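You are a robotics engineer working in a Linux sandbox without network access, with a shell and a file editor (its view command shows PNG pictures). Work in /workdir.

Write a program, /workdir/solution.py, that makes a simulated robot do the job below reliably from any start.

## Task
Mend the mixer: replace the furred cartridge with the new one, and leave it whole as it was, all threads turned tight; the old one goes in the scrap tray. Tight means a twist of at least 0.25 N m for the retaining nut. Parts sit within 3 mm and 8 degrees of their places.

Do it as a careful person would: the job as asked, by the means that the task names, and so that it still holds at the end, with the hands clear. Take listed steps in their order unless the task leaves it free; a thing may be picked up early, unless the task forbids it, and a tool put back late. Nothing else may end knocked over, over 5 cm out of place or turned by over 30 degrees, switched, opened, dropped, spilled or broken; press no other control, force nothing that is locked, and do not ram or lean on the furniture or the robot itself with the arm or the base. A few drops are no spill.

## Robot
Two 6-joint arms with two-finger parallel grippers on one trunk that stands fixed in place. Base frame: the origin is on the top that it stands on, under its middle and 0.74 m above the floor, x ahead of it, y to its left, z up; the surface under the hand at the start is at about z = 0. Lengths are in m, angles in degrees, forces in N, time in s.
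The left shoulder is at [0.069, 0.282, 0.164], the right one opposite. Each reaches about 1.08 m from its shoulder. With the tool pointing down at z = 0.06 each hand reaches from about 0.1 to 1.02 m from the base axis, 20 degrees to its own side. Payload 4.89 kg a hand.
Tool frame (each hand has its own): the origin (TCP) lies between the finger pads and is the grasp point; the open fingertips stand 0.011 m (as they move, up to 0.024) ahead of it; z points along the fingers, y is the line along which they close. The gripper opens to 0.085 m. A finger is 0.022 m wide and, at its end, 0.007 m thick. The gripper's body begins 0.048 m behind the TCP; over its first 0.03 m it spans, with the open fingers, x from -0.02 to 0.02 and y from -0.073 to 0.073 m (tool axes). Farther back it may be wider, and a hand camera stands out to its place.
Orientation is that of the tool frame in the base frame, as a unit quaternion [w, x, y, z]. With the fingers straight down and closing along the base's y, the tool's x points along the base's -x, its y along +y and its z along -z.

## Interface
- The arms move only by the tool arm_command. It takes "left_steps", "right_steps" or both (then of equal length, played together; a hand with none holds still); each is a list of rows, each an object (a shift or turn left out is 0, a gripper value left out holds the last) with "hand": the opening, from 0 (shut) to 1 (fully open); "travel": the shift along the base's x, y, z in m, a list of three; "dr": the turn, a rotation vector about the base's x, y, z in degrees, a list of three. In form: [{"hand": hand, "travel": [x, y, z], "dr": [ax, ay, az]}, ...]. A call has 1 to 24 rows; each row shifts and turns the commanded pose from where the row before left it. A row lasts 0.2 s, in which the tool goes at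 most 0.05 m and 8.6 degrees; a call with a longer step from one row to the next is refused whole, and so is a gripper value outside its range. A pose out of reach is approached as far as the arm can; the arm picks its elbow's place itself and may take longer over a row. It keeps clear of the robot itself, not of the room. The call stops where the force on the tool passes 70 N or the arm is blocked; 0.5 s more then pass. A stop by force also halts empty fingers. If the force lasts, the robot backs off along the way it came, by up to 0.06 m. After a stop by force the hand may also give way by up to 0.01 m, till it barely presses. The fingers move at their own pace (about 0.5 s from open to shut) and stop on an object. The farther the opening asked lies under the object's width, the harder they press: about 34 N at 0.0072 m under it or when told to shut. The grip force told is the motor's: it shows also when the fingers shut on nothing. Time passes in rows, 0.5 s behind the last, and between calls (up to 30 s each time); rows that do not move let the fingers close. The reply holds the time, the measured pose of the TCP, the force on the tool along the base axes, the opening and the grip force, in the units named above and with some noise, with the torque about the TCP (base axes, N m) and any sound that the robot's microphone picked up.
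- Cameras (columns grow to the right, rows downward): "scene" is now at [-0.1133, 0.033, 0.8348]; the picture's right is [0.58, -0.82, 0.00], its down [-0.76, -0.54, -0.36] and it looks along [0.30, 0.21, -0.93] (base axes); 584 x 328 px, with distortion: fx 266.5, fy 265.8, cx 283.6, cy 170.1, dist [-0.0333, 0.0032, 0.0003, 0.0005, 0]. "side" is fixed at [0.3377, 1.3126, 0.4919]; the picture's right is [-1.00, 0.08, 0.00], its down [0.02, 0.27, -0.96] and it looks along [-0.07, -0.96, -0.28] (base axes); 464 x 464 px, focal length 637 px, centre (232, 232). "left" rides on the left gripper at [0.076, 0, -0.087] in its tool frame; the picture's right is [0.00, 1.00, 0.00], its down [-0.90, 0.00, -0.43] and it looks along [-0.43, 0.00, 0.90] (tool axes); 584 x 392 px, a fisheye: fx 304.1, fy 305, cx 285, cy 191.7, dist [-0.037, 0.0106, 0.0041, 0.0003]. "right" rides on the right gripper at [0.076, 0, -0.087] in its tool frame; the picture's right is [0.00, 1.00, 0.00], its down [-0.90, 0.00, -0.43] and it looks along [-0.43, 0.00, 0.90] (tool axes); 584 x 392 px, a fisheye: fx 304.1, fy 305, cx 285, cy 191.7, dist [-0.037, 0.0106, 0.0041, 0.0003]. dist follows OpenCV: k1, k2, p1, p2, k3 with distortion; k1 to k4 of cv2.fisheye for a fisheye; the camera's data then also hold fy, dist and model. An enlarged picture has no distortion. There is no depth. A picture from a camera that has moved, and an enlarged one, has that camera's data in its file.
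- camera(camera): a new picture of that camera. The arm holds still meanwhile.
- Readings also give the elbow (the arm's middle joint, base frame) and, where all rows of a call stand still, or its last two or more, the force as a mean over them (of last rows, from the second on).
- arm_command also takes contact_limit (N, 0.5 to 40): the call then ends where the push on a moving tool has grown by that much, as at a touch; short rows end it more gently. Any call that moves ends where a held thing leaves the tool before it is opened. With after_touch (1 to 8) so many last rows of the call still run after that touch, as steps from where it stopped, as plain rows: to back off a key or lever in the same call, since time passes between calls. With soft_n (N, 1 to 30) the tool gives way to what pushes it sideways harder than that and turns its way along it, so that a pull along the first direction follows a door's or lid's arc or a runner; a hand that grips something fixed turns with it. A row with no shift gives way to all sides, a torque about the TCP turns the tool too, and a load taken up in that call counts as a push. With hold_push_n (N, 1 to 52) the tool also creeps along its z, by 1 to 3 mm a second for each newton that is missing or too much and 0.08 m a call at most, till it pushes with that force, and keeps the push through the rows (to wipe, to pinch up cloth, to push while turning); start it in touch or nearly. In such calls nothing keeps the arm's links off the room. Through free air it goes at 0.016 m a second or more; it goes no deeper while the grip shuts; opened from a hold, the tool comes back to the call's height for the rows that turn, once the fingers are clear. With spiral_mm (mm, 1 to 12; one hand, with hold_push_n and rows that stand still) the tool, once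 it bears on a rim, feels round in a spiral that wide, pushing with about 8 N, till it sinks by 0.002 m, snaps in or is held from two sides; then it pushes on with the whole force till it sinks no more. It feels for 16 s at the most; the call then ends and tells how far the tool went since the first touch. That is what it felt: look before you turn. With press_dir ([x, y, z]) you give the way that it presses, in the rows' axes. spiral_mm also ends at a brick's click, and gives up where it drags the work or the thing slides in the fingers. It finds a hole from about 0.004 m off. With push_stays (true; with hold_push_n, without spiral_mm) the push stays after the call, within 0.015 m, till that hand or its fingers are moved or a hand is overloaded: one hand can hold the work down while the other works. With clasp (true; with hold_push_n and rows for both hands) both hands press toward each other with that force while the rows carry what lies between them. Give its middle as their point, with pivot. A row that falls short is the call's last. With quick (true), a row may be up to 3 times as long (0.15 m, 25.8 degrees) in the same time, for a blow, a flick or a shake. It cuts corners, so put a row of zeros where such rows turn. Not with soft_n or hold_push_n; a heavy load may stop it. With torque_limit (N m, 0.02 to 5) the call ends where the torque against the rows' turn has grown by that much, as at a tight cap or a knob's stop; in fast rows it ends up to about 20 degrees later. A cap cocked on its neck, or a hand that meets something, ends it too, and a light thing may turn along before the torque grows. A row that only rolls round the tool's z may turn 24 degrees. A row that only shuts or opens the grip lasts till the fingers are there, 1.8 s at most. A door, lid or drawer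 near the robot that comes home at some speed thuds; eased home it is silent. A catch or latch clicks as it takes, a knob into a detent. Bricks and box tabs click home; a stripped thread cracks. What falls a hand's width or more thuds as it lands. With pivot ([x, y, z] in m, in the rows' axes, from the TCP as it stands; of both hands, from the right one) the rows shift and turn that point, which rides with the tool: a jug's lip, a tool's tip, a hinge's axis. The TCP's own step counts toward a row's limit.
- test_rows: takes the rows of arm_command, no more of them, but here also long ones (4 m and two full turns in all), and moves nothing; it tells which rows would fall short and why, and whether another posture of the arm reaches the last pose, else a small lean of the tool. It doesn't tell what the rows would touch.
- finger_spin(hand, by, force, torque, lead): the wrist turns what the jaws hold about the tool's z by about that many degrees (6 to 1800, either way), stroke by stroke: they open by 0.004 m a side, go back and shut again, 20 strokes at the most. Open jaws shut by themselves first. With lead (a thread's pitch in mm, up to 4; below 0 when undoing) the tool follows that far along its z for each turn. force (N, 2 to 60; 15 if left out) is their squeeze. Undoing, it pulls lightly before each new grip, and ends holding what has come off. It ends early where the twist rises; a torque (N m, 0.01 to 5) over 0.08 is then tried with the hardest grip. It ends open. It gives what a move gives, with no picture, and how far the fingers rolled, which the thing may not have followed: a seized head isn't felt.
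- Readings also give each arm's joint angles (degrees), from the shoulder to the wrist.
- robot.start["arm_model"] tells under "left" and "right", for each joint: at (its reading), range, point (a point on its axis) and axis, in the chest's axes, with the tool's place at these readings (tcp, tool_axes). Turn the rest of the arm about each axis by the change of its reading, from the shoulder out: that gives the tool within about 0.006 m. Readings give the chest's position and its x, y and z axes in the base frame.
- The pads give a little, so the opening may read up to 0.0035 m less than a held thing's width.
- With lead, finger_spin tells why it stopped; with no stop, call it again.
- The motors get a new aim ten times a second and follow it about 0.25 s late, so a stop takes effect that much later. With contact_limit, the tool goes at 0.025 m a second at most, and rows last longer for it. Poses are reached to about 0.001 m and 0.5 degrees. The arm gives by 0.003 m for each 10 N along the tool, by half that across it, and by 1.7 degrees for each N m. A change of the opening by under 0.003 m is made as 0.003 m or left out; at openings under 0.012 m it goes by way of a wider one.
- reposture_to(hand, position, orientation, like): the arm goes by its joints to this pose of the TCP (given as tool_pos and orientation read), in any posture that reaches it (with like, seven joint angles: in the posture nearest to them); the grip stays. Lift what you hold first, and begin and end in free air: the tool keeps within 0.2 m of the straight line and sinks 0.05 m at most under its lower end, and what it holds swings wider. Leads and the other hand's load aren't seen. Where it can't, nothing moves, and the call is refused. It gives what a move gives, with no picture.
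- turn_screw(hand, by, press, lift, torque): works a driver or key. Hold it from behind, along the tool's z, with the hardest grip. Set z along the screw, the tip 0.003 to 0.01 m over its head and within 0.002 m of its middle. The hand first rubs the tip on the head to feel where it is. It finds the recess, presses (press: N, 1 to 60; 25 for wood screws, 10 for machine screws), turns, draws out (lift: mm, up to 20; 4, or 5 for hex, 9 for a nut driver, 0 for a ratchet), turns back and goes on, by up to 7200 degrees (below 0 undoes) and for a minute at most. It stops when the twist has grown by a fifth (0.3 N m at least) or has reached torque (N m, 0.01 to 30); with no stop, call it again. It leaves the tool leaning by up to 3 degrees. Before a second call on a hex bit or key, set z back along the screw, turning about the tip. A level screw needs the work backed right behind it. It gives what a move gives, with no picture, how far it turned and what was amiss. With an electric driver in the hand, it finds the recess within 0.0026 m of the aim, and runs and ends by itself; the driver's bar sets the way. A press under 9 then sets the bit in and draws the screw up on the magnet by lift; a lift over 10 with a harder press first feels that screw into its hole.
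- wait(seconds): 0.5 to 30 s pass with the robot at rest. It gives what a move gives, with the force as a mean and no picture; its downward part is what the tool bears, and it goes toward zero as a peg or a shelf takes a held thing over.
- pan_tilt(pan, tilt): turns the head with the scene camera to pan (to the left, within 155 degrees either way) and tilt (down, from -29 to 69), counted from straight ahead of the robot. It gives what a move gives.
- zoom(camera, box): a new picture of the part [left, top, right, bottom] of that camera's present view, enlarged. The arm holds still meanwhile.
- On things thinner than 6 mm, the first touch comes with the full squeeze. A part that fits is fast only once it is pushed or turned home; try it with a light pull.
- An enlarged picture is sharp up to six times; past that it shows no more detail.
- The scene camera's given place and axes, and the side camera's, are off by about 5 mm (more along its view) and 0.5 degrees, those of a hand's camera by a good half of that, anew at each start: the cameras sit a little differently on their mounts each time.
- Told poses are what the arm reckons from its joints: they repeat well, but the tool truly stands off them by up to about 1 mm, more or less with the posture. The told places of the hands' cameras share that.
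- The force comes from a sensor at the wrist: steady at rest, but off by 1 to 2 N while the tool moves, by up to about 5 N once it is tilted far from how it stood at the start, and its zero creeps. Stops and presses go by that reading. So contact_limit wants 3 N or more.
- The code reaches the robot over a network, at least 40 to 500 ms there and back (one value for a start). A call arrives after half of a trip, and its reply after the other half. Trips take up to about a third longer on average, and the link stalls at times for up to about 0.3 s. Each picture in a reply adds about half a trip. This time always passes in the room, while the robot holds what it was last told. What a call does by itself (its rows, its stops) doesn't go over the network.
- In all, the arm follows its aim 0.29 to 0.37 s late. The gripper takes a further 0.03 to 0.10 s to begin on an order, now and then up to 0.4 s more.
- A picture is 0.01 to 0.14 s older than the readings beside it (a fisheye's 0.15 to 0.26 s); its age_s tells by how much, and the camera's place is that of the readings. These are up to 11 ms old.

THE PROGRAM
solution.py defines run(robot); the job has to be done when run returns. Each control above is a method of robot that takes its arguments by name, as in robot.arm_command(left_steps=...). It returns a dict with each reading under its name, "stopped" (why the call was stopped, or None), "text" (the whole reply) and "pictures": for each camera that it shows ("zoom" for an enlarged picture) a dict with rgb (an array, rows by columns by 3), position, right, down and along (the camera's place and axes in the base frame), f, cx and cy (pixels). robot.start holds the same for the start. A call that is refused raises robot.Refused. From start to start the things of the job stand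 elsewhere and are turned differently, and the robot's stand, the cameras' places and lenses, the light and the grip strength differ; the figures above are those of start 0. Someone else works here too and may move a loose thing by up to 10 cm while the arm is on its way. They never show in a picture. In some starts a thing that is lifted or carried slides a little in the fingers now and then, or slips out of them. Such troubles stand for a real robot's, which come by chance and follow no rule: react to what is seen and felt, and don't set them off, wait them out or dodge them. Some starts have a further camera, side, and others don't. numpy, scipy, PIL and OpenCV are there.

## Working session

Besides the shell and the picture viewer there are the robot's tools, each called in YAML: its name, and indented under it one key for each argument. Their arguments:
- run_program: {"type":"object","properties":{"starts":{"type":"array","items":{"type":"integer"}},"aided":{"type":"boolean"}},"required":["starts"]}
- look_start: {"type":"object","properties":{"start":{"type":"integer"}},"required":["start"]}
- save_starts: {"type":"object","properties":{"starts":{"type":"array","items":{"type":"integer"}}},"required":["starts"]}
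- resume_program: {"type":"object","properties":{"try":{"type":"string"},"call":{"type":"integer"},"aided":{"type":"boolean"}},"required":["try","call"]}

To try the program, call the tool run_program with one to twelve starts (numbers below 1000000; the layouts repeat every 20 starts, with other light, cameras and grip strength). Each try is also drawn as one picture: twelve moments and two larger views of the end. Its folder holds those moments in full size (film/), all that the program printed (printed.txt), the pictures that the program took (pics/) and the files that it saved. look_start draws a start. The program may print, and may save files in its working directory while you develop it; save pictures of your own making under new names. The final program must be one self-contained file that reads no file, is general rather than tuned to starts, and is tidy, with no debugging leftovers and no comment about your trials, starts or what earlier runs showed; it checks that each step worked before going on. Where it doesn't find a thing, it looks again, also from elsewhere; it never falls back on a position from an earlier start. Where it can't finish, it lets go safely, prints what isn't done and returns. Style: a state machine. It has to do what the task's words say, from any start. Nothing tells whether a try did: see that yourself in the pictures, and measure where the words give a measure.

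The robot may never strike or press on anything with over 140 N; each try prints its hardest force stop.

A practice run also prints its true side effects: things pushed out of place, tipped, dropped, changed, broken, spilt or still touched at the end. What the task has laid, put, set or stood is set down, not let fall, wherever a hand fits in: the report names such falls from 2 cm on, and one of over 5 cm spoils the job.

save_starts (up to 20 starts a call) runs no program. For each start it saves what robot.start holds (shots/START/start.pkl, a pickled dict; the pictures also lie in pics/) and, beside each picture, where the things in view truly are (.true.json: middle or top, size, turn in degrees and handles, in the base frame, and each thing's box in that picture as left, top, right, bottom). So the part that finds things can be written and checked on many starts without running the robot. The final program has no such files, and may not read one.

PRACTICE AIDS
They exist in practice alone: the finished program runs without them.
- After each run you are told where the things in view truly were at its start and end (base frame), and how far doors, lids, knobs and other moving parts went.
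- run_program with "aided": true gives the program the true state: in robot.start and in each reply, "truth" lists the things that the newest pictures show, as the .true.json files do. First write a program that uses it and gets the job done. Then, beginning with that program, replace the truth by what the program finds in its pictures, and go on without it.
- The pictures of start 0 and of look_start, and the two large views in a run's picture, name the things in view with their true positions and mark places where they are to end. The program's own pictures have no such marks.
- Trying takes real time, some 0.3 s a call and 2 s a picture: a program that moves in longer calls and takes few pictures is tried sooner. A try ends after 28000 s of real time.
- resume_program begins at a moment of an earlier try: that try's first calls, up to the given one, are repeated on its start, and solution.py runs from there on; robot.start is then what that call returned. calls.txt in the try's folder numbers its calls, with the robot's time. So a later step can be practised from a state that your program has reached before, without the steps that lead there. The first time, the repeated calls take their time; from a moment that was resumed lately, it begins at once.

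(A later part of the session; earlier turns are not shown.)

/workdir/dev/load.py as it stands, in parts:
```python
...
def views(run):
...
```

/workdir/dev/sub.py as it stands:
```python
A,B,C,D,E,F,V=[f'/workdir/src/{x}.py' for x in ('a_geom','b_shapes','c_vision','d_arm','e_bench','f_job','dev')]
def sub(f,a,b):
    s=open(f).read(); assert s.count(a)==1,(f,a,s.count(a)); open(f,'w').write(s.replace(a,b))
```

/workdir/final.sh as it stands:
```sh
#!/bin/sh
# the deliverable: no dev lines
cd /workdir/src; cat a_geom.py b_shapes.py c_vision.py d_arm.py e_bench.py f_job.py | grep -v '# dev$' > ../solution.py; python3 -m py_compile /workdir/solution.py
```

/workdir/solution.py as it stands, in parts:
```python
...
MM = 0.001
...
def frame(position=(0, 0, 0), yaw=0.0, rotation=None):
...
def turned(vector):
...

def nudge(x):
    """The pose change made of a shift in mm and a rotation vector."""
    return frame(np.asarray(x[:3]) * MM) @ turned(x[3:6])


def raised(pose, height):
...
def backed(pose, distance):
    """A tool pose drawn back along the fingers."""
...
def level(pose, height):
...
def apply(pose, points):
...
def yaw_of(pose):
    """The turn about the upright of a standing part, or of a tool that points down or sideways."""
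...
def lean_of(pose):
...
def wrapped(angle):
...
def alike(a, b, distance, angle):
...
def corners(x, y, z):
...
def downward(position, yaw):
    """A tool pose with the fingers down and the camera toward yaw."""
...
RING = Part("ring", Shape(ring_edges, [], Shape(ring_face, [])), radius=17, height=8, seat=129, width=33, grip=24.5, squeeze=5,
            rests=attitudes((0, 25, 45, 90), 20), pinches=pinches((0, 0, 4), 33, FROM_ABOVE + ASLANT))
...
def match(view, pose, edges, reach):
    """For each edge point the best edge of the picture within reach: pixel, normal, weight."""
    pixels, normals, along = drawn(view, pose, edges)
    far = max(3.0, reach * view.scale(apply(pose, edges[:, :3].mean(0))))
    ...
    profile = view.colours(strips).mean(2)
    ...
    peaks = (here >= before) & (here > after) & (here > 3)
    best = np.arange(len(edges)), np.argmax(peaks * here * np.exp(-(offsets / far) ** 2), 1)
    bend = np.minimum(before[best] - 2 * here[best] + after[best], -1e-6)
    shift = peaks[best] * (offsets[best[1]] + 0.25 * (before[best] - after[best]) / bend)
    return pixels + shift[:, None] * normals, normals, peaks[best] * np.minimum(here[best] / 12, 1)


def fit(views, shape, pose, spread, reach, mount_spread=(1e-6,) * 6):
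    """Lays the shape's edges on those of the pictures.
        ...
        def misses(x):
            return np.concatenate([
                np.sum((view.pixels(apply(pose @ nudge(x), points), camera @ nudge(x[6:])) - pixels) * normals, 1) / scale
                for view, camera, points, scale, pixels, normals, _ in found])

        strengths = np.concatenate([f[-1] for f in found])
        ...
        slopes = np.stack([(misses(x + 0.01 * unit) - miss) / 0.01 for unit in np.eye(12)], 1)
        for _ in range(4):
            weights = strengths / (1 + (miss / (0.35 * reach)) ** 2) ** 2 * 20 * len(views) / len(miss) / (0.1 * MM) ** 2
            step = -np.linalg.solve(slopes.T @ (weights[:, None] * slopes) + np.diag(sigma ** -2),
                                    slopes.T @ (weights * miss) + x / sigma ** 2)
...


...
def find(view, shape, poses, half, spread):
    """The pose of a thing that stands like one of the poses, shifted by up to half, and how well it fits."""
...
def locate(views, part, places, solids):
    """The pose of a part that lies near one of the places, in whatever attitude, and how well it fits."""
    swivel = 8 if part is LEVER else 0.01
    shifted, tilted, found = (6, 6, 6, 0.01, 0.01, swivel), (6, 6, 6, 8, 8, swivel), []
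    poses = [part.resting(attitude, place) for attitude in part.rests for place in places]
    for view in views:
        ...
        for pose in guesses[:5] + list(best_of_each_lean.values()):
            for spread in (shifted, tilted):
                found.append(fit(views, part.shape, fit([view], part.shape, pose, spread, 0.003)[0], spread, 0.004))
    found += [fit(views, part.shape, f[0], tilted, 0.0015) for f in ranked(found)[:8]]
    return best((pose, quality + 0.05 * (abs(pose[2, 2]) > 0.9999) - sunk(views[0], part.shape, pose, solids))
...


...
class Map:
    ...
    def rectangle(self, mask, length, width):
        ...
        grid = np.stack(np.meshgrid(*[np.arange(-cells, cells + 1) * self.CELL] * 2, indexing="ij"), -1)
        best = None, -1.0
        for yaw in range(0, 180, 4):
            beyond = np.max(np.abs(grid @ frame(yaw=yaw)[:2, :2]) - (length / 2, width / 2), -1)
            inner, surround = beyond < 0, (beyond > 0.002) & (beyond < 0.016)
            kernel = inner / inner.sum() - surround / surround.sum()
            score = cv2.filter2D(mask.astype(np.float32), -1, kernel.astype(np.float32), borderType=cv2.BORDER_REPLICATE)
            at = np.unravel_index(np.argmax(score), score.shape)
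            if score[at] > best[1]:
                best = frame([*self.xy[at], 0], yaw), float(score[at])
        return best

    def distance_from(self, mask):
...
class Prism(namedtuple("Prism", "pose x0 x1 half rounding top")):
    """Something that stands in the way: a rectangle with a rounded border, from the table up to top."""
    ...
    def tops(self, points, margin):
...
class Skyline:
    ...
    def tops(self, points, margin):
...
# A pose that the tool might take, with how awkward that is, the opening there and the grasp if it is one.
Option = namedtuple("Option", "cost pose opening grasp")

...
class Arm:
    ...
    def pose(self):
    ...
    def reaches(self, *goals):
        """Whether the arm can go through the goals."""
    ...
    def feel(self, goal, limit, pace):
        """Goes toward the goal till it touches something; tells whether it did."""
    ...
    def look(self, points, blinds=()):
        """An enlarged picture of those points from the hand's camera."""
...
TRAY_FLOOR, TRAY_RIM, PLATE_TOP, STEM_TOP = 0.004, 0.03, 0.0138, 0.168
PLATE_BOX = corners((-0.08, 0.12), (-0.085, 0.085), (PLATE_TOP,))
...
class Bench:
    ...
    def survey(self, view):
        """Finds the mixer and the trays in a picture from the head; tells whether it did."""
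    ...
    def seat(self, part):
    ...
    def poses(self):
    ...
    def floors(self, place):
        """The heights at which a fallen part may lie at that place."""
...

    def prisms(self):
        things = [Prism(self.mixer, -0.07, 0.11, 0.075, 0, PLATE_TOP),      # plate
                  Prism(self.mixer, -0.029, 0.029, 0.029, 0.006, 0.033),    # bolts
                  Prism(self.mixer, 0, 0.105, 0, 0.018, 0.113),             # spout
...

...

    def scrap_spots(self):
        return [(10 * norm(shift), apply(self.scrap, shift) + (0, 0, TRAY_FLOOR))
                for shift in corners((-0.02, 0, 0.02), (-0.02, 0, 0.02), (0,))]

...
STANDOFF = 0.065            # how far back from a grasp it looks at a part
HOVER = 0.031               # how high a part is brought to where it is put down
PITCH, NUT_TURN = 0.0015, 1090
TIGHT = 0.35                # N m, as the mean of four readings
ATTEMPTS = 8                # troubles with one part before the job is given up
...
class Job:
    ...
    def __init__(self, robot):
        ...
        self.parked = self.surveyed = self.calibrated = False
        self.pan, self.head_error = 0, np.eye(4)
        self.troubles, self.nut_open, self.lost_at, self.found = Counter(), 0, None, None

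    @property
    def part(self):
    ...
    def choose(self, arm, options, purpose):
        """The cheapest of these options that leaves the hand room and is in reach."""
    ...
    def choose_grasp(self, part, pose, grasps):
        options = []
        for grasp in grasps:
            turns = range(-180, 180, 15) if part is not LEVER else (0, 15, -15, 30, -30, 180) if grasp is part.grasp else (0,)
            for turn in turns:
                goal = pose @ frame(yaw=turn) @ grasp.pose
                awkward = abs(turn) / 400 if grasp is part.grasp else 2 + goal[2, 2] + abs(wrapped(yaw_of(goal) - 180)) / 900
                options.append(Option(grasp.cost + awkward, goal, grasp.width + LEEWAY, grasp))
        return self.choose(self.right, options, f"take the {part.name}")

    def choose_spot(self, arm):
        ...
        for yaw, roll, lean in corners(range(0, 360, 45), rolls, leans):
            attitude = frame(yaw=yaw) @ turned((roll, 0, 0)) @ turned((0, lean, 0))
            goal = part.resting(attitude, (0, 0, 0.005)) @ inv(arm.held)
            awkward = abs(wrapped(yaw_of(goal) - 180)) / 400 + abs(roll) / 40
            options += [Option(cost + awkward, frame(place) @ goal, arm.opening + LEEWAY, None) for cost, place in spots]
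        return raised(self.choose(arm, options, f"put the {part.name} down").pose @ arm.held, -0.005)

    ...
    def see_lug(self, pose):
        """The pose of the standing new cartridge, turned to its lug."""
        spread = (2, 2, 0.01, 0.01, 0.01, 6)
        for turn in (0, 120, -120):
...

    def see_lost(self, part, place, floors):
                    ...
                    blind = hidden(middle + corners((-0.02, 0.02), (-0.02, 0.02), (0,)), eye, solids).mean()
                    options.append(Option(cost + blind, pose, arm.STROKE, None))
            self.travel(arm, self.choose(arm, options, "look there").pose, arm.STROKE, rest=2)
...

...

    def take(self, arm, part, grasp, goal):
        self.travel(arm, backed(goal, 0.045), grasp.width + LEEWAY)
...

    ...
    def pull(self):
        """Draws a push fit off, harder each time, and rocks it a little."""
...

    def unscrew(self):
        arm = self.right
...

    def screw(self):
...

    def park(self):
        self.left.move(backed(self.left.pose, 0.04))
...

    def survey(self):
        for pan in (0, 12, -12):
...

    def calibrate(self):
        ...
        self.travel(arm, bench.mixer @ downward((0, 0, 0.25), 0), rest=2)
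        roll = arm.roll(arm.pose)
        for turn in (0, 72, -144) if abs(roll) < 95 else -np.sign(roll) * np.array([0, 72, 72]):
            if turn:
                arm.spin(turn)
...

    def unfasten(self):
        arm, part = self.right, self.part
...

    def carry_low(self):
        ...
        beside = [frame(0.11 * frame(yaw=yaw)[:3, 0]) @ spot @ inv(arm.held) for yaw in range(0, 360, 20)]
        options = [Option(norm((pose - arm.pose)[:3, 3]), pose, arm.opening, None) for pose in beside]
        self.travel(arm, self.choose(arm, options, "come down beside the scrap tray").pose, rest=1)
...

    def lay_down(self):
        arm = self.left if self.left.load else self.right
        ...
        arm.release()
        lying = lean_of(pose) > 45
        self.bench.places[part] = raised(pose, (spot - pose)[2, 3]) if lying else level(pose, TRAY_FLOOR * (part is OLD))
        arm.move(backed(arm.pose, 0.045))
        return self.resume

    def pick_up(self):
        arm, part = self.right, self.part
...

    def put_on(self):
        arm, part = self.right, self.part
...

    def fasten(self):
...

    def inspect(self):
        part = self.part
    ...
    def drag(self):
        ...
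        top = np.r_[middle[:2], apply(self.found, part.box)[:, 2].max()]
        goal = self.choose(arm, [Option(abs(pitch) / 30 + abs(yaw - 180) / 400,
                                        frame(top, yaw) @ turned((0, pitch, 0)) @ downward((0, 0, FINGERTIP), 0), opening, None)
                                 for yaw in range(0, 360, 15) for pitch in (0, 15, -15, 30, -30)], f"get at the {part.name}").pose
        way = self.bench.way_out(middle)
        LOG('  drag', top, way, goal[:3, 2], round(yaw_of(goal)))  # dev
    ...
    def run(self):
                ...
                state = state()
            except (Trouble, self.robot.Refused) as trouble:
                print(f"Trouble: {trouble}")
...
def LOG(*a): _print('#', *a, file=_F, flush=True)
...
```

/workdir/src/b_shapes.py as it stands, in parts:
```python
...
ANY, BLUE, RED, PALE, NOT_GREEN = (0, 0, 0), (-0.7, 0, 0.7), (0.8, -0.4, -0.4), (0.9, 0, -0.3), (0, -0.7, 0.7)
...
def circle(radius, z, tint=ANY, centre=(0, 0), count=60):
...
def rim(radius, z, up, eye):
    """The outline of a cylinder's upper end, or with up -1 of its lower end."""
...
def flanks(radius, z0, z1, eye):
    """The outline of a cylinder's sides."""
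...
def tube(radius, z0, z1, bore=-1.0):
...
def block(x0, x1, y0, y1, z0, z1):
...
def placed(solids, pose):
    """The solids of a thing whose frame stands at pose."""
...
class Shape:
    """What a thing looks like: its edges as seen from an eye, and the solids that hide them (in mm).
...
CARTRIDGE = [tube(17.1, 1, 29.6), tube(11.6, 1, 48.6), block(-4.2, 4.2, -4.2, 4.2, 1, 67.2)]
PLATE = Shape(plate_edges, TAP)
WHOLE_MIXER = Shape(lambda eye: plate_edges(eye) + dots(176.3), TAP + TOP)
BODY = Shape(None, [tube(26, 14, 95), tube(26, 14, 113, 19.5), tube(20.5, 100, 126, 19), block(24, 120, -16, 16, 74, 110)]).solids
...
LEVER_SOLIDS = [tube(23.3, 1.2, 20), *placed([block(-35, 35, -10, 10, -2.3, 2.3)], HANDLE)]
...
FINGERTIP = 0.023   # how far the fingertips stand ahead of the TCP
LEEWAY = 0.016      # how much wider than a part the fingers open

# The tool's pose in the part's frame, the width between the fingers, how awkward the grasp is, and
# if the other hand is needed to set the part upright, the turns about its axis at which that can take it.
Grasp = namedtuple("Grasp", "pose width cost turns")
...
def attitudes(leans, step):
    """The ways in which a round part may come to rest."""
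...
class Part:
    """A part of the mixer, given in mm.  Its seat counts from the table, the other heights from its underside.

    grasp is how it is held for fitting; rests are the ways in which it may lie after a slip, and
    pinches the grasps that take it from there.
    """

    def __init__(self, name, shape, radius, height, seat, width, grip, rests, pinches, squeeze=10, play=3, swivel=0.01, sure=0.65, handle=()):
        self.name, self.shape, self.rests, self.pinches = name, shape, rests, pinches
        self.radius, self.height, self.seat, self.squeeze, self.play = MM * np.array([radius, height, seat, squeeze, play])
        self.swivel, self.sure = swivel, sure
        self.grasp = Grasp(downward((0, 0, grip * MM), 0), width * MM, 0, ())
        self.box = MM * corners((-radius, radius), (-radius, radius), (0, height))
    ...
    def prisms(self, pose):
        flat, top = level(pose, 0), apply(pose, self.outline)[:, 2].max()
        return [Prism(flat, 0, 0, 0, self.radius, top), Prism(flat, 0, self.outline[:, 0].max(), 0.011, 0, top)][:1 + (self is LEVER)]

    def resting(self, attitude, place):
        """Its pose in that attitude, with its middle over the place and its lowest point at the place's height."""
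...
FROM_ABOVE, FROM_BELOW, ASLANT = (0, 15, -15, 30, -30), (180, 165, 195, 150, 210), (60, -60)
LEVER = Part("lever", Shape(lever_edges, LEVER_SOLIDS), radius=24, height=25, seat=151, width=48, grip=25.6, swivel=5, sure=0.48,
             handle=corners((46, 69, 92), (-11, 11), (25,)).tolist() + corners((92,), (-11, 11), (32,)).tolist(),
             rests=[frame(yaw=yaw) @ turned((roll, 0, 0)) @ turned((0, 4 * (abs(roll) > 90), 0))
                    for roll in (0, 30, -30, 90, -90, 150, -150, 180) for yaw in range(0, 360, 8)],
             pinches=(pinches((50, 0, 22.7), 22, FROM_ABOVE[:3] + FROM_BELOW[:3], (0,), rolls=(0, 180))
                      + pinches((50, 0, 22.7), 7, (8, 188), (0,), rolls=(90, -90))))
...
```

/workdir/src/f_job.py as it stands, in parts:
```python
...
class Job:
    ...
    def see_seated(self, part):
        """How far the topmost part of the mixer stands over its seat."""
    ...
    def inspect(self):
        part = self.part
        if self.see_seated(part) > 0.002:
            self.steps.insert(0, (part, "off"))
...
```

View /workdir/v/a.png

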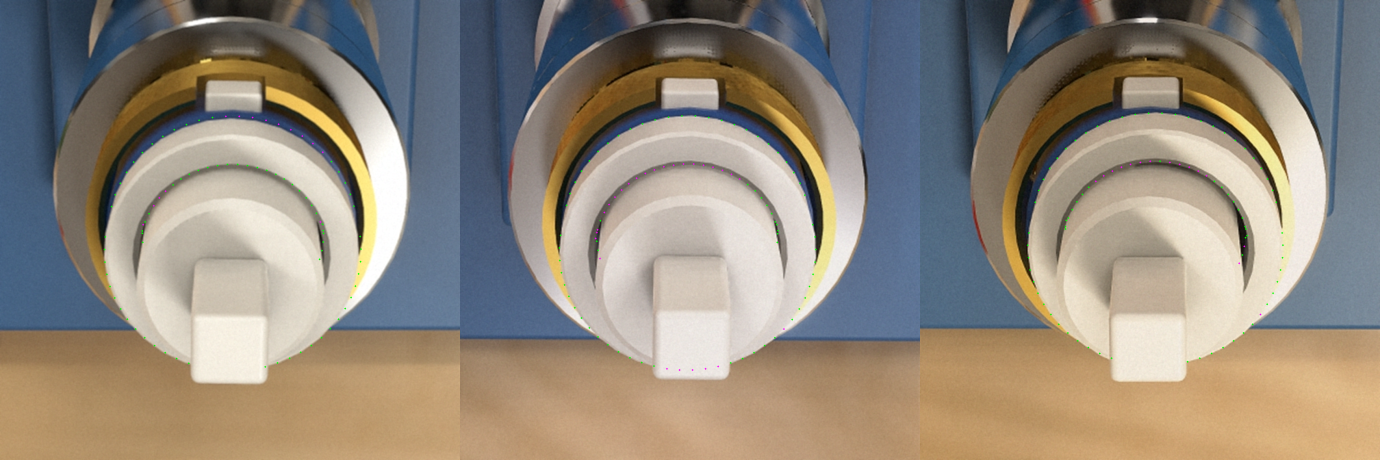

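```bash
cd /workdir/dev && python3 - <<'E'
from sub import *
sub(F, "if self.see_seated(part) > 0.002:", "if self.see_seated(part) > (0.004 if part is RING else 0.002):")
E
cd /workdir; ./final.sh; python3 dev/names.py; python3 -m pyflakes solution.py; wc -l solution.py; awk 'length>120{print FILENAME":"FNR": "$0}' src/[a-f]_*.py | grep -v '# dev$'; sed -n 240,262p src/f_job.py
```

```text
undefined set()
unused set()
1540 solution.py
src/b_shapes.py:148:     return [rim(23.4, 22.4, 1, eye), rim(23.4, 0.65, -1, eye), flanks(23.4, 2, 21, eye), circle(13.05, 22.65, count=48), *mouth]
src/b_shapes.py:183: BODY = Shape(None, [tube(26, 14, 95), tube(26, 14, 113, 19.5), tube(20.5, 100, 126, 19), block(24, 120, -16, 16, 74, 110)]).solids
src/b_shapes.py:201:     ways = [frame(np.array(point) * MM) @ turned((roll, 0, 0)) @ turned((0, pitch, 0)) for roll in rolls for pitch in pitches]
src/b_shapes.py:202:     return [Grasp(way @ downward((0, 0, FINGERTIP - depth * MM), 0), width * MM, (8 - depth) / 40, turns if lean_of(way) > 35 else ())
src/b_shapes.py:208:     return [frame(yaw=yaw) @ turned((0, lean, 0)) for lean in leans for yaw in range(0, 360, step if lean % 180 else 360)]
src/b_shapes.py:218:     def __init__(self, name, shape, radius, height, seat, width, grip, rests, pinches, squeeze=10, play=3, swivel=0.01, sure=0.65, handle=()):
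src/b_shapes.py:220:         self.radius, self.height, self.seat, self.squeeze, self.play = MM * np.array([radius, height, seat, squeeze, play])
src/b_shapes.py:231:         return [Prism(flat, 0, 0, 0, self.radius, top), Prism(flat, 0, self.outline[:, 0].max(), 0.011, 0, top)][:1 + (self is LEVER)]
src/b_shapes.py:235:         return frame(np.array(place) - np.r_[apply(attitude, self.middle)[:2], apply(attitude, self.outline)[:, 2].min()]) @ attitude
src/b_shapes.py:239: LEVER = Part("lever", Shape(lever_edges, LEVER_SOLIDS), radius=24, height=25, seat=151, width=48, grip=25.6, swivel=5, sure=0.48,
src/b_shapes.py:248: NUT = Part("nut", Shape(nut_edges, [tube(22.8, 1, 21.5, 20)]), radius=24, height=22, seat=119, width=47, grip=24, play=6.5,
src/b_shapes.py:251: RING = Part("ring", Shape(ring_edges, [], Shape(ring_face, [])), radius=17, height=8, seat=129, width=33, grip=24.5, squeeze=5,
src/b_shapes.py:255:                  pinches=pinches((0, 0, 42), 24, FROM_ABOVE) + pinches((0, 0, 13), 35, (75, 90, 105, 120, -120), (0, 180)))
src/c_vision.py:88:                 np.sum((view.pixels(apply(pose @ nudge(x), points), camera @ nudge(x[6:])) - pixels) * normals, 1) / scale
src/c_vision.py:95:             weights = strengths / (1 + (miss / (0.35 * reach)) ** 2) ** 2 * 20 * len(views) / len(miss) / (0.1 * MM) ** 2
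src/c_vision.py:115:     """For each pixel the direction in which the tint grows; for ANY, that of the strongest change, its angle doubled."""
src/c_vision.py:196:         self.points = np.stack(np.meshgrid(np.arange(*x, self.CELL), np.arange(*y, self.CELL), height, indexing="ij"), -1)[:, :, 0]
src/c_vision.py:216:             score = cv2.filter2D(mask.astype(np.float32), -1, kernel.astype(np.float32), borderType=cv2.BORDER_REPLICATE)
src/c_vision.py:275:     return np.max(np.max([np.zeros(len(points))] + [thing.tops(points, margin) for thing in things], 0) + gap - points[:, 2])
src/e_bench.py:20:         mixer, quality = best(fit([view], PLATE, plate @ frame(yaw=yaw) @ frame((-0.02, 0, 0)), (10, 10, 15, 0.1, 0.1, 5), 0.008)
src/e_bench.py:71:         return placed(BODY, self.mixer) + [solid for part, pose in self.poses() for solid in placed(part.shape.solids, pose)]
src/f_job.py:68:             if not any(alike(option.pose, pose, 0.015, 12) for pose in refused) and not any(alike(option.pose, pose, 0.07, 12) for pose in arm.barred):
src/f_job.py:78:             turns = range(-180, 180, 15) if part is not LEVER else (0, 15, -15, 30, -30, 180) if grasp is part.grasp else (0,)
src/f_job.py:81:                 awkward = abs(turn) / 400 if grasp is part.grasp else 2 + goal[2, 2] + abs(wrapped(yaw_of(goal) - 180)) / 900
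src/f_job.py:96:             options += [Option(cost + awkward, frame(place) @ goal, arm.opening + LEEWAY, None) for cost, place in spots]
src/f_job.py:117:             pose, quality = best(fit([view], PLATE, bench.mixer, (8, 8, 0.3, 0.01, 0.01, 4), far) for far in (0.005, reach))
src/f_job.py:173:         pose, quality = find(view, part.shape, [pose @ frame(yaw=turn) for turn in turns], half, (2, 2, 0.01, 0.01, 0.01, 2 * part.swivel))
src/f_job.py:197:         poses = [(back + abs(pitch) / 300 + abs(yaw - 180) / 3000, frame(middle, yaw) @ turned((0, pitch, 0)) @ downward((0, 0, back), 0))
src/f_job.py:213:         mistaken = any(norm(apply(pose, part.middle) - apply(at, other.middle)) < 0.015 for other, at in self.bench.places.items())
src/f_job.py:389:             views.append(arm.look(apply(bench.mixer, np.vstack([PLATE_BOX, corners((-0.03, 0.03), (-0.03, 0.03), (0.18,))]))))
src/f_job.py:391:         mixer, quality, change = fit(views, WHOLE_MIXER, bench.mixer, (15, 15, 0.1, 0.15, 0.15, 3), 0.018, (3, 3, 5, 0.4, 0.4, 0.4))
src/f_job.py:419:         """Brings the old cartridge down beside the scrap tray and in just over the rim, so that it cannot fall far into it."""
src/f_job.py:446:         self.bench.places[part] = raised(pose, (spot - pose)[2, 3]) if lying else level(pose, TRAY_FLOOR * (part is OLD))
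src/f_job.py:505:         """Looks for a part that has slipped or been moved: where the table has changed, on the mixer, and all around."""
src/f_job.py:512:         around = [(place, bench.floors(place)) for place in self.lost_at + corners(*[(0, 0.07, -0.07)] * 2, (0,))[:, :2]]
src/f_job.py:551:                                         frame(top, yaw) @ turned((0, pitch, 0)) @ downward((0, 0, FINGERTIP), 0), opening, None)
src/f_job.py:552:                                  for yaw in range(0, 360, 15) for pitch in (0, 15, -15, 30, -30)], f"get at the {part.name}").pose
    def lift(self, height):
        """Lifts the held part with care; lets it go if it is caught."""
        arm = self.right
        if arm.feel(raised(arm.pose, height), 8, 0.002):
            arm.shift(min(arm.push, 0) / arm.STIFFNESS)
            arm.release()
            raise Trouble(f"the {self.part.name} is stuck")

    def pull(self):
        """Draws a push fit off, harder each time, and rocks it a little."""
        arm, start = self.right, self.right.height
        there, back = (row(turn=arm.pose[:3, 0] * rock) for rock in (0.8, -0.8))
        for lift in (0.003, 0.0015, 0.001, 0.001, 0.001, 0.001, 0.001, 0.001):
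            arm.shift(lift)
            LOG('  pull', arm.push, round((arm.height - start) * 1000, 1), [arm.click])  # dev
            if arm.push < -20:
                arm.play([there, {}, back, back, {}, there, {}, {}])
                LOG('  rock', arm.push, round((arm.height - start) * 1000, 1), [arm.click])  # dev
            if arm.push > -10 and arm.height > start + 0.0015:
                return
        arm.shift(arm.push / arm.STIFFNESS)
        raise Trouble(f"the {arm.load.name} does not come off")
python3.13: No module named pyflakes
```

```bash
cd /workdir && cp -r src src_ctx7 && cd dev && python3 - <<'E'
from sub import *
# ---- shapes
sub(B, '''    return [rim(23.4, 22.4, 1, eye), rim(23.4, 0.65, -1, eye), flanks(23.4, 2, 21, eye), circle(13.05, 22.65, count=48), *mouth]
''', '''    return [rim(23.4, 22.4, 1, eye), rim(23.4, 0.65, -1, eye), flanks(23.4, 2, 21, eye),
            circle(13.05, 22.65, count=48), *mouth]
''')
sub(B, '''BODY = Shape(None, [tube(26, 14, 95), tube(26, 14, 113, 19.5), tube(20.5, 100, 126, 19), block(24, 120, -16, 16, 74, 110)]).solids
''', '''BODY = [tube(0.026, 0.014, 0.095), tube(0.026, 0.014, 0.113, 0.0195), tube(0.0205, 0.1, 0.126, 0.019),
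        block(0.024, 0.12, -0.016, 0.016, 0.074, 0.11)]
''')
sub(B, '''    ways = [frame(np.array(point) * MM) @ turned((roll, 0, 0)) @ turned((0, pitch, 0)) for roll in rolls for pitch in pitches]
    return [Grasp(way @ downward((0, 0, FINGERTIP - depth * MM), 0), width * MM, (8 - depth) / 40, turns if lean_of(way) > 35 else ())
            for way in ways for depth in (8, 5, 2, -1)]
''', '''    ways = [frame(np.array(point) * MM) @ tilted(0, roll, pitch) for roll in rolls for pitch in pitches]
    return [Grasp(way @ downward((0, 0, FINGERTIP - depth * MM), 0), width * MM, (8 - depth) / 40,
                  turns if lean_of(way) > 35 else ())
            for way in ways for depth in (8, 5, 2, -1)]
''')
sub(A, '''def nudge(x):''', '''def tilted(yaw, roll, pitch):
    return frame(yaw=yaw) @ turned((roll, 0, 0)) @ turned((0, pitch, 0))


def nudge(x):''')
sub(B, '''    return [frame(yaw=yaw) @ turned((0, lean, 0)) for lean in leans for yaw in range(0, 360, step if lean % 180 else 360)]
''', '''    return [tilted(yaw, 0, lean) for lean in leans for yaw in range(0, 360, step if lean % 180 else 360)]
''')
sub(B, '''    grasp is how it is held for fitting; rests are the ways in which it may lie after a slip, and
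    pinches the grasps that take it from there.
    """

    def __init__(self, name, shape, radius, height, seat, width, grip, rests, pinches, squeeze=10, play=3, swivel=0.01, sure=0.65, handle=()):
        self.name, self.shape, self.rests, self.pinches = name, shape, rests, pinches
        self.radius, self.height, self.seat, self.squeeze, self.play = MM * np.array([radius, height, seat, squeeze, play])
        self.swivel, self.sure = swivel, sure
''', '''    width, grip   the opening and the TCP's height in the grasp for fitting it
    rests         the ways in which it may lie after a slip
    pinches       the grasps that take it from there
    squeeze       how far under its width the fingers are told to shut
    play          how high over its seat it may stand before it is fastened
    swivel        how far a fit may turn it about its axis (next to nothing for a round part)
    sure          the quality of a fit that ends a search for it
    handle        further points of its outline
    """

    def __init__(self, name, shape, radius, height, seat, width, grip, rests, pinches,
                 squeeze=10, play=3, swivel=FIXED, sure=0.65, handle=()):
        self.name, self.shape, self.rests, self.pinches = name, shape, rests, pinches
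        self.radius, self.height, self.seat = radius * MM, height * MM, seat * MM
        self.squeeze, self.play, self.swivel, self.sure = squeeze * MM, play * MM, swivel, sure
''')
sub(B, '''LEEWAY = 0.016      # how much wider than a part the fingers open
''', '''LEEWAY = 0.016      # how much wider than a part the fingers open
FIXED = 0.01        # the spread of a coordinate that a fit is to leave as it is
''')
sub(B, '''        flat, top = level(pose, 0), apply(pose, self.outline)[:, 2].max()
        return [Prism(flat, 0, 0, 0, self.radius, top), Prism(flat, 0, self.outline[:, 0].max(), 0.011, 0, top)][:1 + (self is LEVER)]
''', '''        """The room that it takes up at that pose."""
        flat, top = level(pose, 0), apply(pose, self.outline)[:, 2].max()
        handle = [Prism(flat, 0, self.outline[:, 0].max(), 0.011, 0, top)] if self is LEVER else []
        return [Prism(flat, 0, 0, 0, self.radius, top), *handle]
''')
sub(B, '''        return frame(np.array(place) - np.r_[apply(attitude, self.middle)[:2], apply(attitude, self.outline)[:, 2].min()]) @ attitude
''', '''        foot = np.r_[apply(attitude, self.middle)[:2], apply(attitude, self.outline)[:, 2].min()]
        return frame(np.array(place) - foot) @ attitude
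''')
src = open('/workdir/src/b_shapes.py').read()
a = src.index('LEVER = Part("lever"')
src = src[:a] + '''LEVER = Part("lever", Shape(lever_edges, LEVER_SOLIDS),
             radius=24, height=25, seat=151, width=48, grip=25.6, swivel=5, sure=0.48,
             handle=np.vstack([corners((46, 69, 92), (-11, 11), (25,)), corners((92,), (-11, 11), (32,))]),
             rests=[tilted(yaw, roll, 4 * (abs(roll) > 90))
                    for roll in (0, 30, -30, 90, -90, 150, -150, 180) for yaw in range(0, 360, 8)],
             pinches=(pinches((50, 0, 22.7), 22, FROM_ABOVE[:3] + FROM_BELOW[:3], (0,), rolls=(0, 180))
                      + pinches((50, 0, 22.7), 7, (8, 188), (0,), rolls=(90, -90))))
DOME = Part("dome", Shape(dome_edges, [tube(25.8, 1, 25, 22)]),
            radius=26, height=33, seat=115, width=52, grip=28,
            rests=attitudes((0, 25, 45, 90, 155, 180), 20),
            pinches=pinches((0, 0, 13), 52, FROM_ABOVE + ASLANT) + pinches((0, 0, 13), 52, FROM_BELOW, (90, -90)))
NUT = Part("nut", Shape(nut_edges, [tube(22.8, 1, 21.5, 20)]),
           radius=24, height=22, seat=119, width=47, grip=24, play=6.5,
           rests=attitudes((0, 25, 45, 90, 155, 180), 20),
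           pinches=pinches((0, 0, 11), 47, FROM_ABOVE + ASLANT) + pinches((0, 0, 11), 47, FROM_BELOW, (90, -90)))
RING = Part("ring", Shape(ring_edges, [], white=Shape(ring_face, [])),
            radius=17, height=8, seat=129, width=33, grip=24.5, squeeze=5,
            rests=attitudes((0, 25, 45, 90), 20),
            pinches=pinches((0, 0, 4), 33, FROM_ABOVE + ASLANT))
OLD, NEW = (Part(name, Shape(edges, CARTRIDGE),
                 radius=18, height=68, seat=99, width=24, grip=57, squeeze=5, swivel=3,
                 rests=attitudes((0, 25, 50, 70, 90), 15),
                 pinches=(pinches((0, 0, 42), 24, FROM_ABOVE)
                          + pinches((0, 0, 13), 35, (75, 90, 105, 120, -120), (0, 180))))
            for name, edges in (("old cartridge", old_edges), ("new cartridge", new_edges)))


'''
open('/workdir/src/b_shapes.py', 'w').write(src)

# ---- vision
sub(C, '''            return np.concatenate([
                np.sum((view.pixels(apply(pose @ nudge(x), points), camera @ nudge(x[6:])) - pixels) * normals, 1) / scale
                for view, camera, points, scale, pixels, normals, _ in found])
''', '''            thing, mount = pose @ nudge(x), nudge(x[6:])
            return np.concatenate([
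                np.sum((view.pixels(apply(thing, points), camera @ mount) - pixels) * normals, 1) / scale
                for view, camera, points, scale, pixels, normals, _ in found])
''')
sub(C, '''        for _ in range(4):
            weights = strengths / (1 + (miss / (0.35 * reach)) ** 2) ** 2 * 20 * len(views) / len(miss) / (0.1 * MM) ** 2
''', '''        trust = 20 * len(views) / len(miss) / (0.1 * MM) ** 2
        for _ in range(4):
            weights = trust * strengths / (1 + (miss / (0.35 * reach)) ** 2) ** 2
''')
sub(C, '''    """For each pixel the direction in which the tint grows; for ANY, that of the strongest change, its angle doubled."""''',
       '''    """For each pixel the way in which the tint grows; for ANY, that of the strongest change, its angle doubled."""''')
sub(C, '''        self.points = np.stack(np.meshgrid(np.arange(*x, self.CELL), np.arange(*y, self.CELL), height, indexing="ij"), -1)[:, :, 0]
''', '''        x, y = np.meshgrid(np.arange(*x, self.CELL), np.arange(*y, self.CELL), indexing="ij")
        self.points = np.stack([x, y, np.full_like(x, height)], -1)
''')
sub(C, '''            kernel = inner / inner.sum() - surround / surround.sum()
            score = cv2.filter2D(mask.astype(np.float32), -1, kernel.astype(np.float32), borderType=cv2.BORDER_REPLICATE)
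''', '''            kernel = np.float32(inner / inner.sum() - surround / surround.sum())
            score = cv2.filter2D(np.float32(mask), -1, kernel, borderType=cv2.BORDER_REPLICATE)
''')
sub(C, '''        best = None, -1.0
''', '''        winner = None, -1.0
''')
sub(C, '''            if score[at] > best[1]:
                best = frame([*self.xy[at], 0], yaw), float(score[at])
        return best
''', '''            if score[at] > winner[1]:
                winner = frame([*self.xy[at], 0], yaw), float(score[at])
        return winner
''')
sub(C, '''    best = np.arange(len(edges)), np.argmax(peaks * here * np.exp(-(offsets / far) ** 2), 1)
    bend = np.minimum(before[best] - 2 * here[best] + after[best], -1e-6)
    shift = peaks[best] * (offsets[best[1]] + 0.25 * (before[best] - after[best]) / bend)
    return pixels + shift[:, None] * normals, normals, peaks[best] * np.minimum(here[best] / 12, 1)
''', '''    top = np.arange(len(edges)), np.argmax(peaks * here * np.exp(-(offsets / far) ** 2), 1)
    bend = np.minimum(before[top] - 2 * here[top] + after[top], -1e-6)
    shift = peaks[top] * (offsets[top[1]] + 0.25 * (before[top] - after[top]) / bend)
    return pixels + shift[:, None] * normals, normals, peaks[top] * np.minimum(here[top] / 12, 1)
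''')
sub(C, '''    return np.max(np.max([np.zeros(len(points))] + [thing.tops(points, margin) for thing in things], 0) + gap - points[:, 2])
''', '''    tops = np.max([np.zeros(len(points))] + [thing.tops(points, margin) for thing in things], 0)
    return np.max(tops + gap - points[:, 2])
''')
sub(C, '''    swivel = 8 if part is LEVER else 0.01
    shifted, tilted, found = (6, 6, 6, 0.01, 0.01, swivel), (6, 6, 6, 8, 8, swivel), []
''', '''    swivel = 8 if part is LEVER else FIXED
    shifted, leaning, found = (6, 6, 6, FIXED, FIXED, swivel), (6, 6, 6, 8, 8, swivel), []
''')
sub(C, "for spread in (shifted, tilted):", "for spread in (shifted, leaning):")
sub(C, "fit(views, part.shape, f[0], tilted, 0.0015)", "fit(views, part.shape, f[0], leaning, 0.0015)")

# ---- bench
sub(E, '''        mixer, quality = best(fit([view], PLATE, plate @ frame(yaw=yaw) @ frame((-0.02, 0, 0)), (10, 10, 15, 0.1, 0.1, 5), 0.008)
                              for yaw in (0, 180))
''', '''        guesses = [plate @ frame(yaw=yaw) @ frame((-0.02, 0, 0)) for yaw in (0, 180)]
        mixer, quality = best(fit([view], PLATE, guess, (10, 10, 15, 0.1, 0.1, 5), 0.008) for guess in guesses)
''')
sub(E, '''        return placed(BODY, self.mixer) + [solid for part, pose in self.poses() for solid in placed(part.shape.solids, pose)]
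''', '''        parts = [solid for part, pose in self.poses() for solid in placed(part.shape.solids, pose)]
        return placed(BODY, self.mixer) + parts
''')
sub(E, '''    def scrap_spots(self):
''', '''    def scrap_spots(self):
        """Places in the scrap tray, each with its cost."""
''')
sub(E, '''    def prisms(self):
''', '''    def prisms(self):
        """The known things that stand in the hand's way."""
''')

# ---- job
sub(F, '''            if not any(alike(option.pose, pose, 0.015, 12) for pose in refused) and not any(alike(option.pose, pose, 0.07, 12) for pose in arm.barred):
                if arm.reaches(backed(option.pose, STANDOFF), raised(option.pose, -0.02)):
                    return option
                refused.append(option.pose)
                LOG('  unreachable', option.pose[:3, 3], round(yaw_of(option.pose)))  # dev
''', '''            if (any(alike(option.pose, pose, 0.015, 12) for pose in refused)
                    or any(alike(option.pose, pose, 0.07, 12) for pose in arm.barred)):
                continue
            if arm.reaches(backed(option.pose, STANDOFF), raised(option.pose, -0.02)):
                return option
            refused.append(option.pose)
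            LOG('  unreachable', option.pose[:3, 3], round(yaw_of(option.pose)))  # dev
''')
sub(F, '''        options = []
        for grasp in grasps:
            turns = range(-180, 180, 15) if part is not LEVER else (0, 15, -15, 30, -30, 180) if grasp is part.grasp else (0,)
            for turn in turns:
                goal = pose @ frame(yaw=turn) @ grasp.pose
                awkward = abs(turn) / 400 if grasp is part.grasp else 2 + goal[2, 2] + abs(wrapped(yaw_of(goal) - 180)) / 900
''', '''        """How the right hand is to take the part at that pose, with one of these grasps."""
        options = []
        for grasp in grasps:
            fitting, turns = grasp is part.grasp, range(-180, 180, 15)
            if part is LEVER:
                turns = (0, 15, -15, 30, -30, 180) if fitting else (0,)
            for turn in turns:
                goal = pose @ frame(yaw=turn) @ grasp.pose
                awkward = abs(turn) / 400 if fitting else 2 + goal[2, 2] + abs(wrapped(yaw_of(goal) - 180)) / 900
''')
sub(F, '''            attitude = frame(yaw=yaw) @ turned((roll, 0, 0)) @ turned((0, lean, 0))
            goal = part.resting(attitude, (0, 0, 0.005)) @ inv(arm.held)
            awkward = abs(wrapped(yaw_of(goal) - 180)) / 400 + abs(roll) / 40
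            options += [Option(cost + awkward, frame(place) @ goal, arm.opening + LEEWAY, None) for cost, place in spots]
''', '''            goal = part.resting(tilted(yaw, roll, lean), (0, 0, 0.005)) @ inv(arm.held)
            awkward = abs(wrapped(yaw_of(goal) - 180)) / 400 + abs(roll) / 40
            options += [Option(cost + awkward, frame(place) @ goal, arm.opening + LEEWAY) for cost, place in spots]
''')
sub(D, 'Option = namedtuple("Option", "cost pose opening grasp")', 'Option = namedtuple("Option", "cost pose opening grasp", defaults=[None])')
sub(F, "Option(cost + blind, pose, arm.STROKE, None)", "Option(cost + blind, pose, arm.STROKE)")
sub(F, "pose, arm.opening, None) for pose in beside]", "pose, arm.opening) for pose in beside]")
sub(F, '''            pose, quality = best(fit([view], PLATE, bench.mixer, (8, 8, 0.3, 0.01, 0.01, 4), far) for far in (0.005, reach))
''', '''            pose, quality = best(fit([view], PLATE, bench.mixer, (8, 8, 0.3, FIXED, FIXED, 4), far)
                                 for far in (0.005, reach))
''')
sub(F, '''        pose, quality = find(view, part.shape, [pose @ frame(yaw=turn) for turn in turns], half, (2, 2, 0.01, 0.01, 0.01, 2 * part.swivel))
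''', '''        pose, quality = find(view, part.shape, [pose @ frame(yaw=turn) for turn in turns], half,
                             (2, 2, FIXED, FIXED, FIXED, 2 * part.swivel))
''')
sub(F, "spread = (2, 2, 0.01, 0.01, 0.01, 6)", "spread = (2, 2, FIXED, FIXED, FIXED, 6)")
sub(F, '''        poses = [(back + abs(pitch) / 300 + abs(yaw - 180) / 3000, frame(middle, yaw) @ turned((0, pitch, 0)) @ downward((0, 0, back), 0))
''', '''        poses = [(back + abs(pitch) / 300 + abs(yaw - 180) / 3000,
                  frame(middle) @ tilted(yaw, 0, pitch) @ downward((0, 0, back), 0))
''')
sub(F, '''        mistaken = any(norm(apply(pose, part.middle) - apply(at, other.middle)) < 0.015 for other, at in self.bench.places.items())
''', '''        mistaken = any(norm(apply(pose, part.middle) - apply(at, other.middle)) < 0.015
                       for other, at in self.bench.places.items())
''')
sub(F, '''        roll = arm.roll(arm.pose)
        for turn in (0, 72, -144)''', '''        roll = arm.roll(arm.pose)
        whole = apply(bench.mixer, np.vstack([PLATE_BOX, corners((-0.03, 0.03), (-0.03, 0.03), (0.18,))]))
        for turn in (0, 72, -144)''')
sub(F, '''            views.append(arm.look(apply(bench.mixer, np.vstack([PLATE_BOX, corners((-0.03, 0.03), (-0.03, 0.03), (0.18,))]))))
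''', '''            views.append(arm.look(whole))
''')
sub(F, '''        mixer, quality, change = fit(views, WHOLE_MIXER, bench.mixer, (15, 15, 0.1, 0.15, 0.15, 3), 0.018, (3, 3, 5, 0.4, 0.4, 0.4))
''', '''        mixer, quality, change = fit(views, WHOLE_MIXER, bench.mixer, (15, 15, 0.1, 0.15, 0.15, 3), 0.018,
                                     mount_spread=(3, 3, 5, 0.4, 0.4, 0.4))
''')
sub(F, '''        """Brings the old cartridge down beside the scrap tray and in just over the rim, so that it cannot fall far into it."""''',
       '''        """Brings the old cartridge down beside the scrap tray and in just over its rim."""''')
sub(F, '''        lying = lean_of(pose) > 45
        self.bench.places[part] = raised(pose, (spot - pose)[2, 3]) if lying else level(pose, TRAY_FLOOR * (part is OLD))
''', '''        floor = TRAY_FLOOR if part is OLD else 0
        self.bench.places[part] = level(pose, floor) if lean_of(pose) < 45 else raised(pose, (spot - pose)[2, 3])
''')
sub(F, '''        """Looks for a part that has slipped or been moved: where the table has changed, on the mixer, and all around."""''',
       '''        """Looks for a part that has slipped or been moved: where the table has changed, on the mixer, and around."""''')
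sub(F, '''        around = [(place, bench.floors(place)) for place in self.lost_at + corners(*[(0, 0.07, -0.07)] * 2, (0,))[:, :2]]
''', '''        nearby = self.lost_at + corners((0, 0.07, -0.07), (0, 0.07, -0.07), (0,))[:, :2]
        around = [(place, bench.floors(place)) for place in nearby]
''')
sub(F, '''        goal = self.choose(arm, [Option(abs(pitch) / 30 + abs(yaw - 180) / 400,
                                        frame(top, yaw) @ turned((0, pitch, 0)) @ downward((0, 0, FINGERTIP), 0), opening, None)
                                 for yaw in range(0, 360, 15) for pitch in (0, 15, -15, 30, -30)], f"get at the {part.name}").pose
''', '''        options = [Option(abs(pitch) / 30 + abs(yaw - 180) / 400,
                          frame(top) @ tilted(yaw, 0, pitch) @ downward((0, 0, FINGERTIP), 0), opening)
                   for yaw in range(0, 360, 15) for pitch in FROM_ABOVE]
        goal = self.choose(arm, options, f"get at the {part.name}").pose
''')
# docstrings for the states and the handwork
for name, doc in [
    ("take(self, arm, part, grasp, goal)", "Feels its way to the goal and shuts the fingers on the part."),
    ("unscrew(self)", "Undoes the nut stroke by stroke till it follows a light pull."),
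    ("screw(self)", "Runs the nut down stroke by stroke, and tightens it in short steps."),
    ("park(self)", "Takes the left arm out of the way."),
    ("survey(self)", "Finds the mixer and the trays."),
    ("unfasten(self)", "Takes the topmost part off the mixer."),
    ("lay_down(self)", "Sets the held part down by feel."),
    ("pick_up(self)", "Takes a standing part from the table."),
    ("put_on(self)", "Lowers the held part onto its seat."),
    ("fasten(self)", "Presses or screws home the part that has been put on."),
    ("inspect(self)", "Makes sure that the part sits home."),
]:
    sub(F, f"    def {name}:\n", f'    def {name}:\n        """{doc}"""\n')
sub(F, '''        self.pan, self.head_error = 0, np.eye(4)
        self.troubles, self.nut_open, self.lost_at, self.found = Counter(), 0, None, None
''', '''        self.pan, self.head_error = 0, np.eye(4)    # where the head looks, and how far its camera is off
        self.nut_open = 0                           # by how many degrees the nut is undone
        self.troubles = Counter()                   # how many there have been with each part
        self.lost_at = self.found = None            # where a part went missing, and its pose when found
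''')
sub(F, "except (Trouble, self.robot.Refused) as trouble:", "except (Trouble, self.robot.Refused, ValueError) as trouble:")
sub(F, '''PITCH, NUT_TURN = 0.0015, 1090
''', '''PITCH = 0.0015              # of the nut's thread
NUT_TURN = 1090             # from tight to free
''')
E
cd /workdir; ./final.sh; python3 dev/names.py; awk 'length>120{print FILENAME":"FNR": "$0}' solution.py; cat dev/sub.py; grep -n -A3 'def press_home' solution.py; grep -n -B1 -A2 '^# ------' solution.py | head -60
```

```text
undefined set()
unused set()
A,B,C,D,E,F,V=[f'/workdir/src/{x}.py' for x in ('a_geom','b_shapes','c_vision','d_arm','e_bench','f_job','dev')]
def sub(f,a,b):
    s=open(f).read(); assert s.count(a)==1,(f,a,s.count(a)); open(f,'w').write(s.replace(a,b))
1228:    def press_home(self, part):
1229-        """Presses a push fit straight down with the fingertips, giving way sideways, till it snaps."""
1230-        arm = self.right
1231-        top = self.bench.seat(part) @ downward((0, 0, part.height + FINGERTIP), 0)
17-
18:# ----------------------------------------------------------------------------- poses
19-
20-def frame(position=(0, 0, 0), yaw=0.0, rotation=None):
--
91-
92:# ----------------------------------------------------------------------------- shapes
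93-# An edge is a list of rows: point, outward direction, tangent, and the tint that its inner side
94-# has more of than its outer side (ANY where every change of colour will do).
--
281-
282:# ----------------------------------------------------------------------------- the parts
283-
284-FINGERTIP = 0.023   # how far the fingertips stand ahead of the TCP
--
370-
371:# ----------------------------------------------------------------------------- seeing
372-
373-class View:
--
651-
652:# ----------------------------------------------------------------------------- moving
653-
654-class Trouble(Exception):
--
869-
870:# ----------------------------------------------------------------------------- the table
871-
872-TRAY_FLOOR, TRAY_RIM, PLATE_TOP, STEM_TOP = 0.004, 0.03, 0.0138, 0.168
--
966-
967:# ----------------------------------------------------------------------------- the job
968-
969-OVER_MIXER = 0.235          # the height from which the hand looks at the mixer
```

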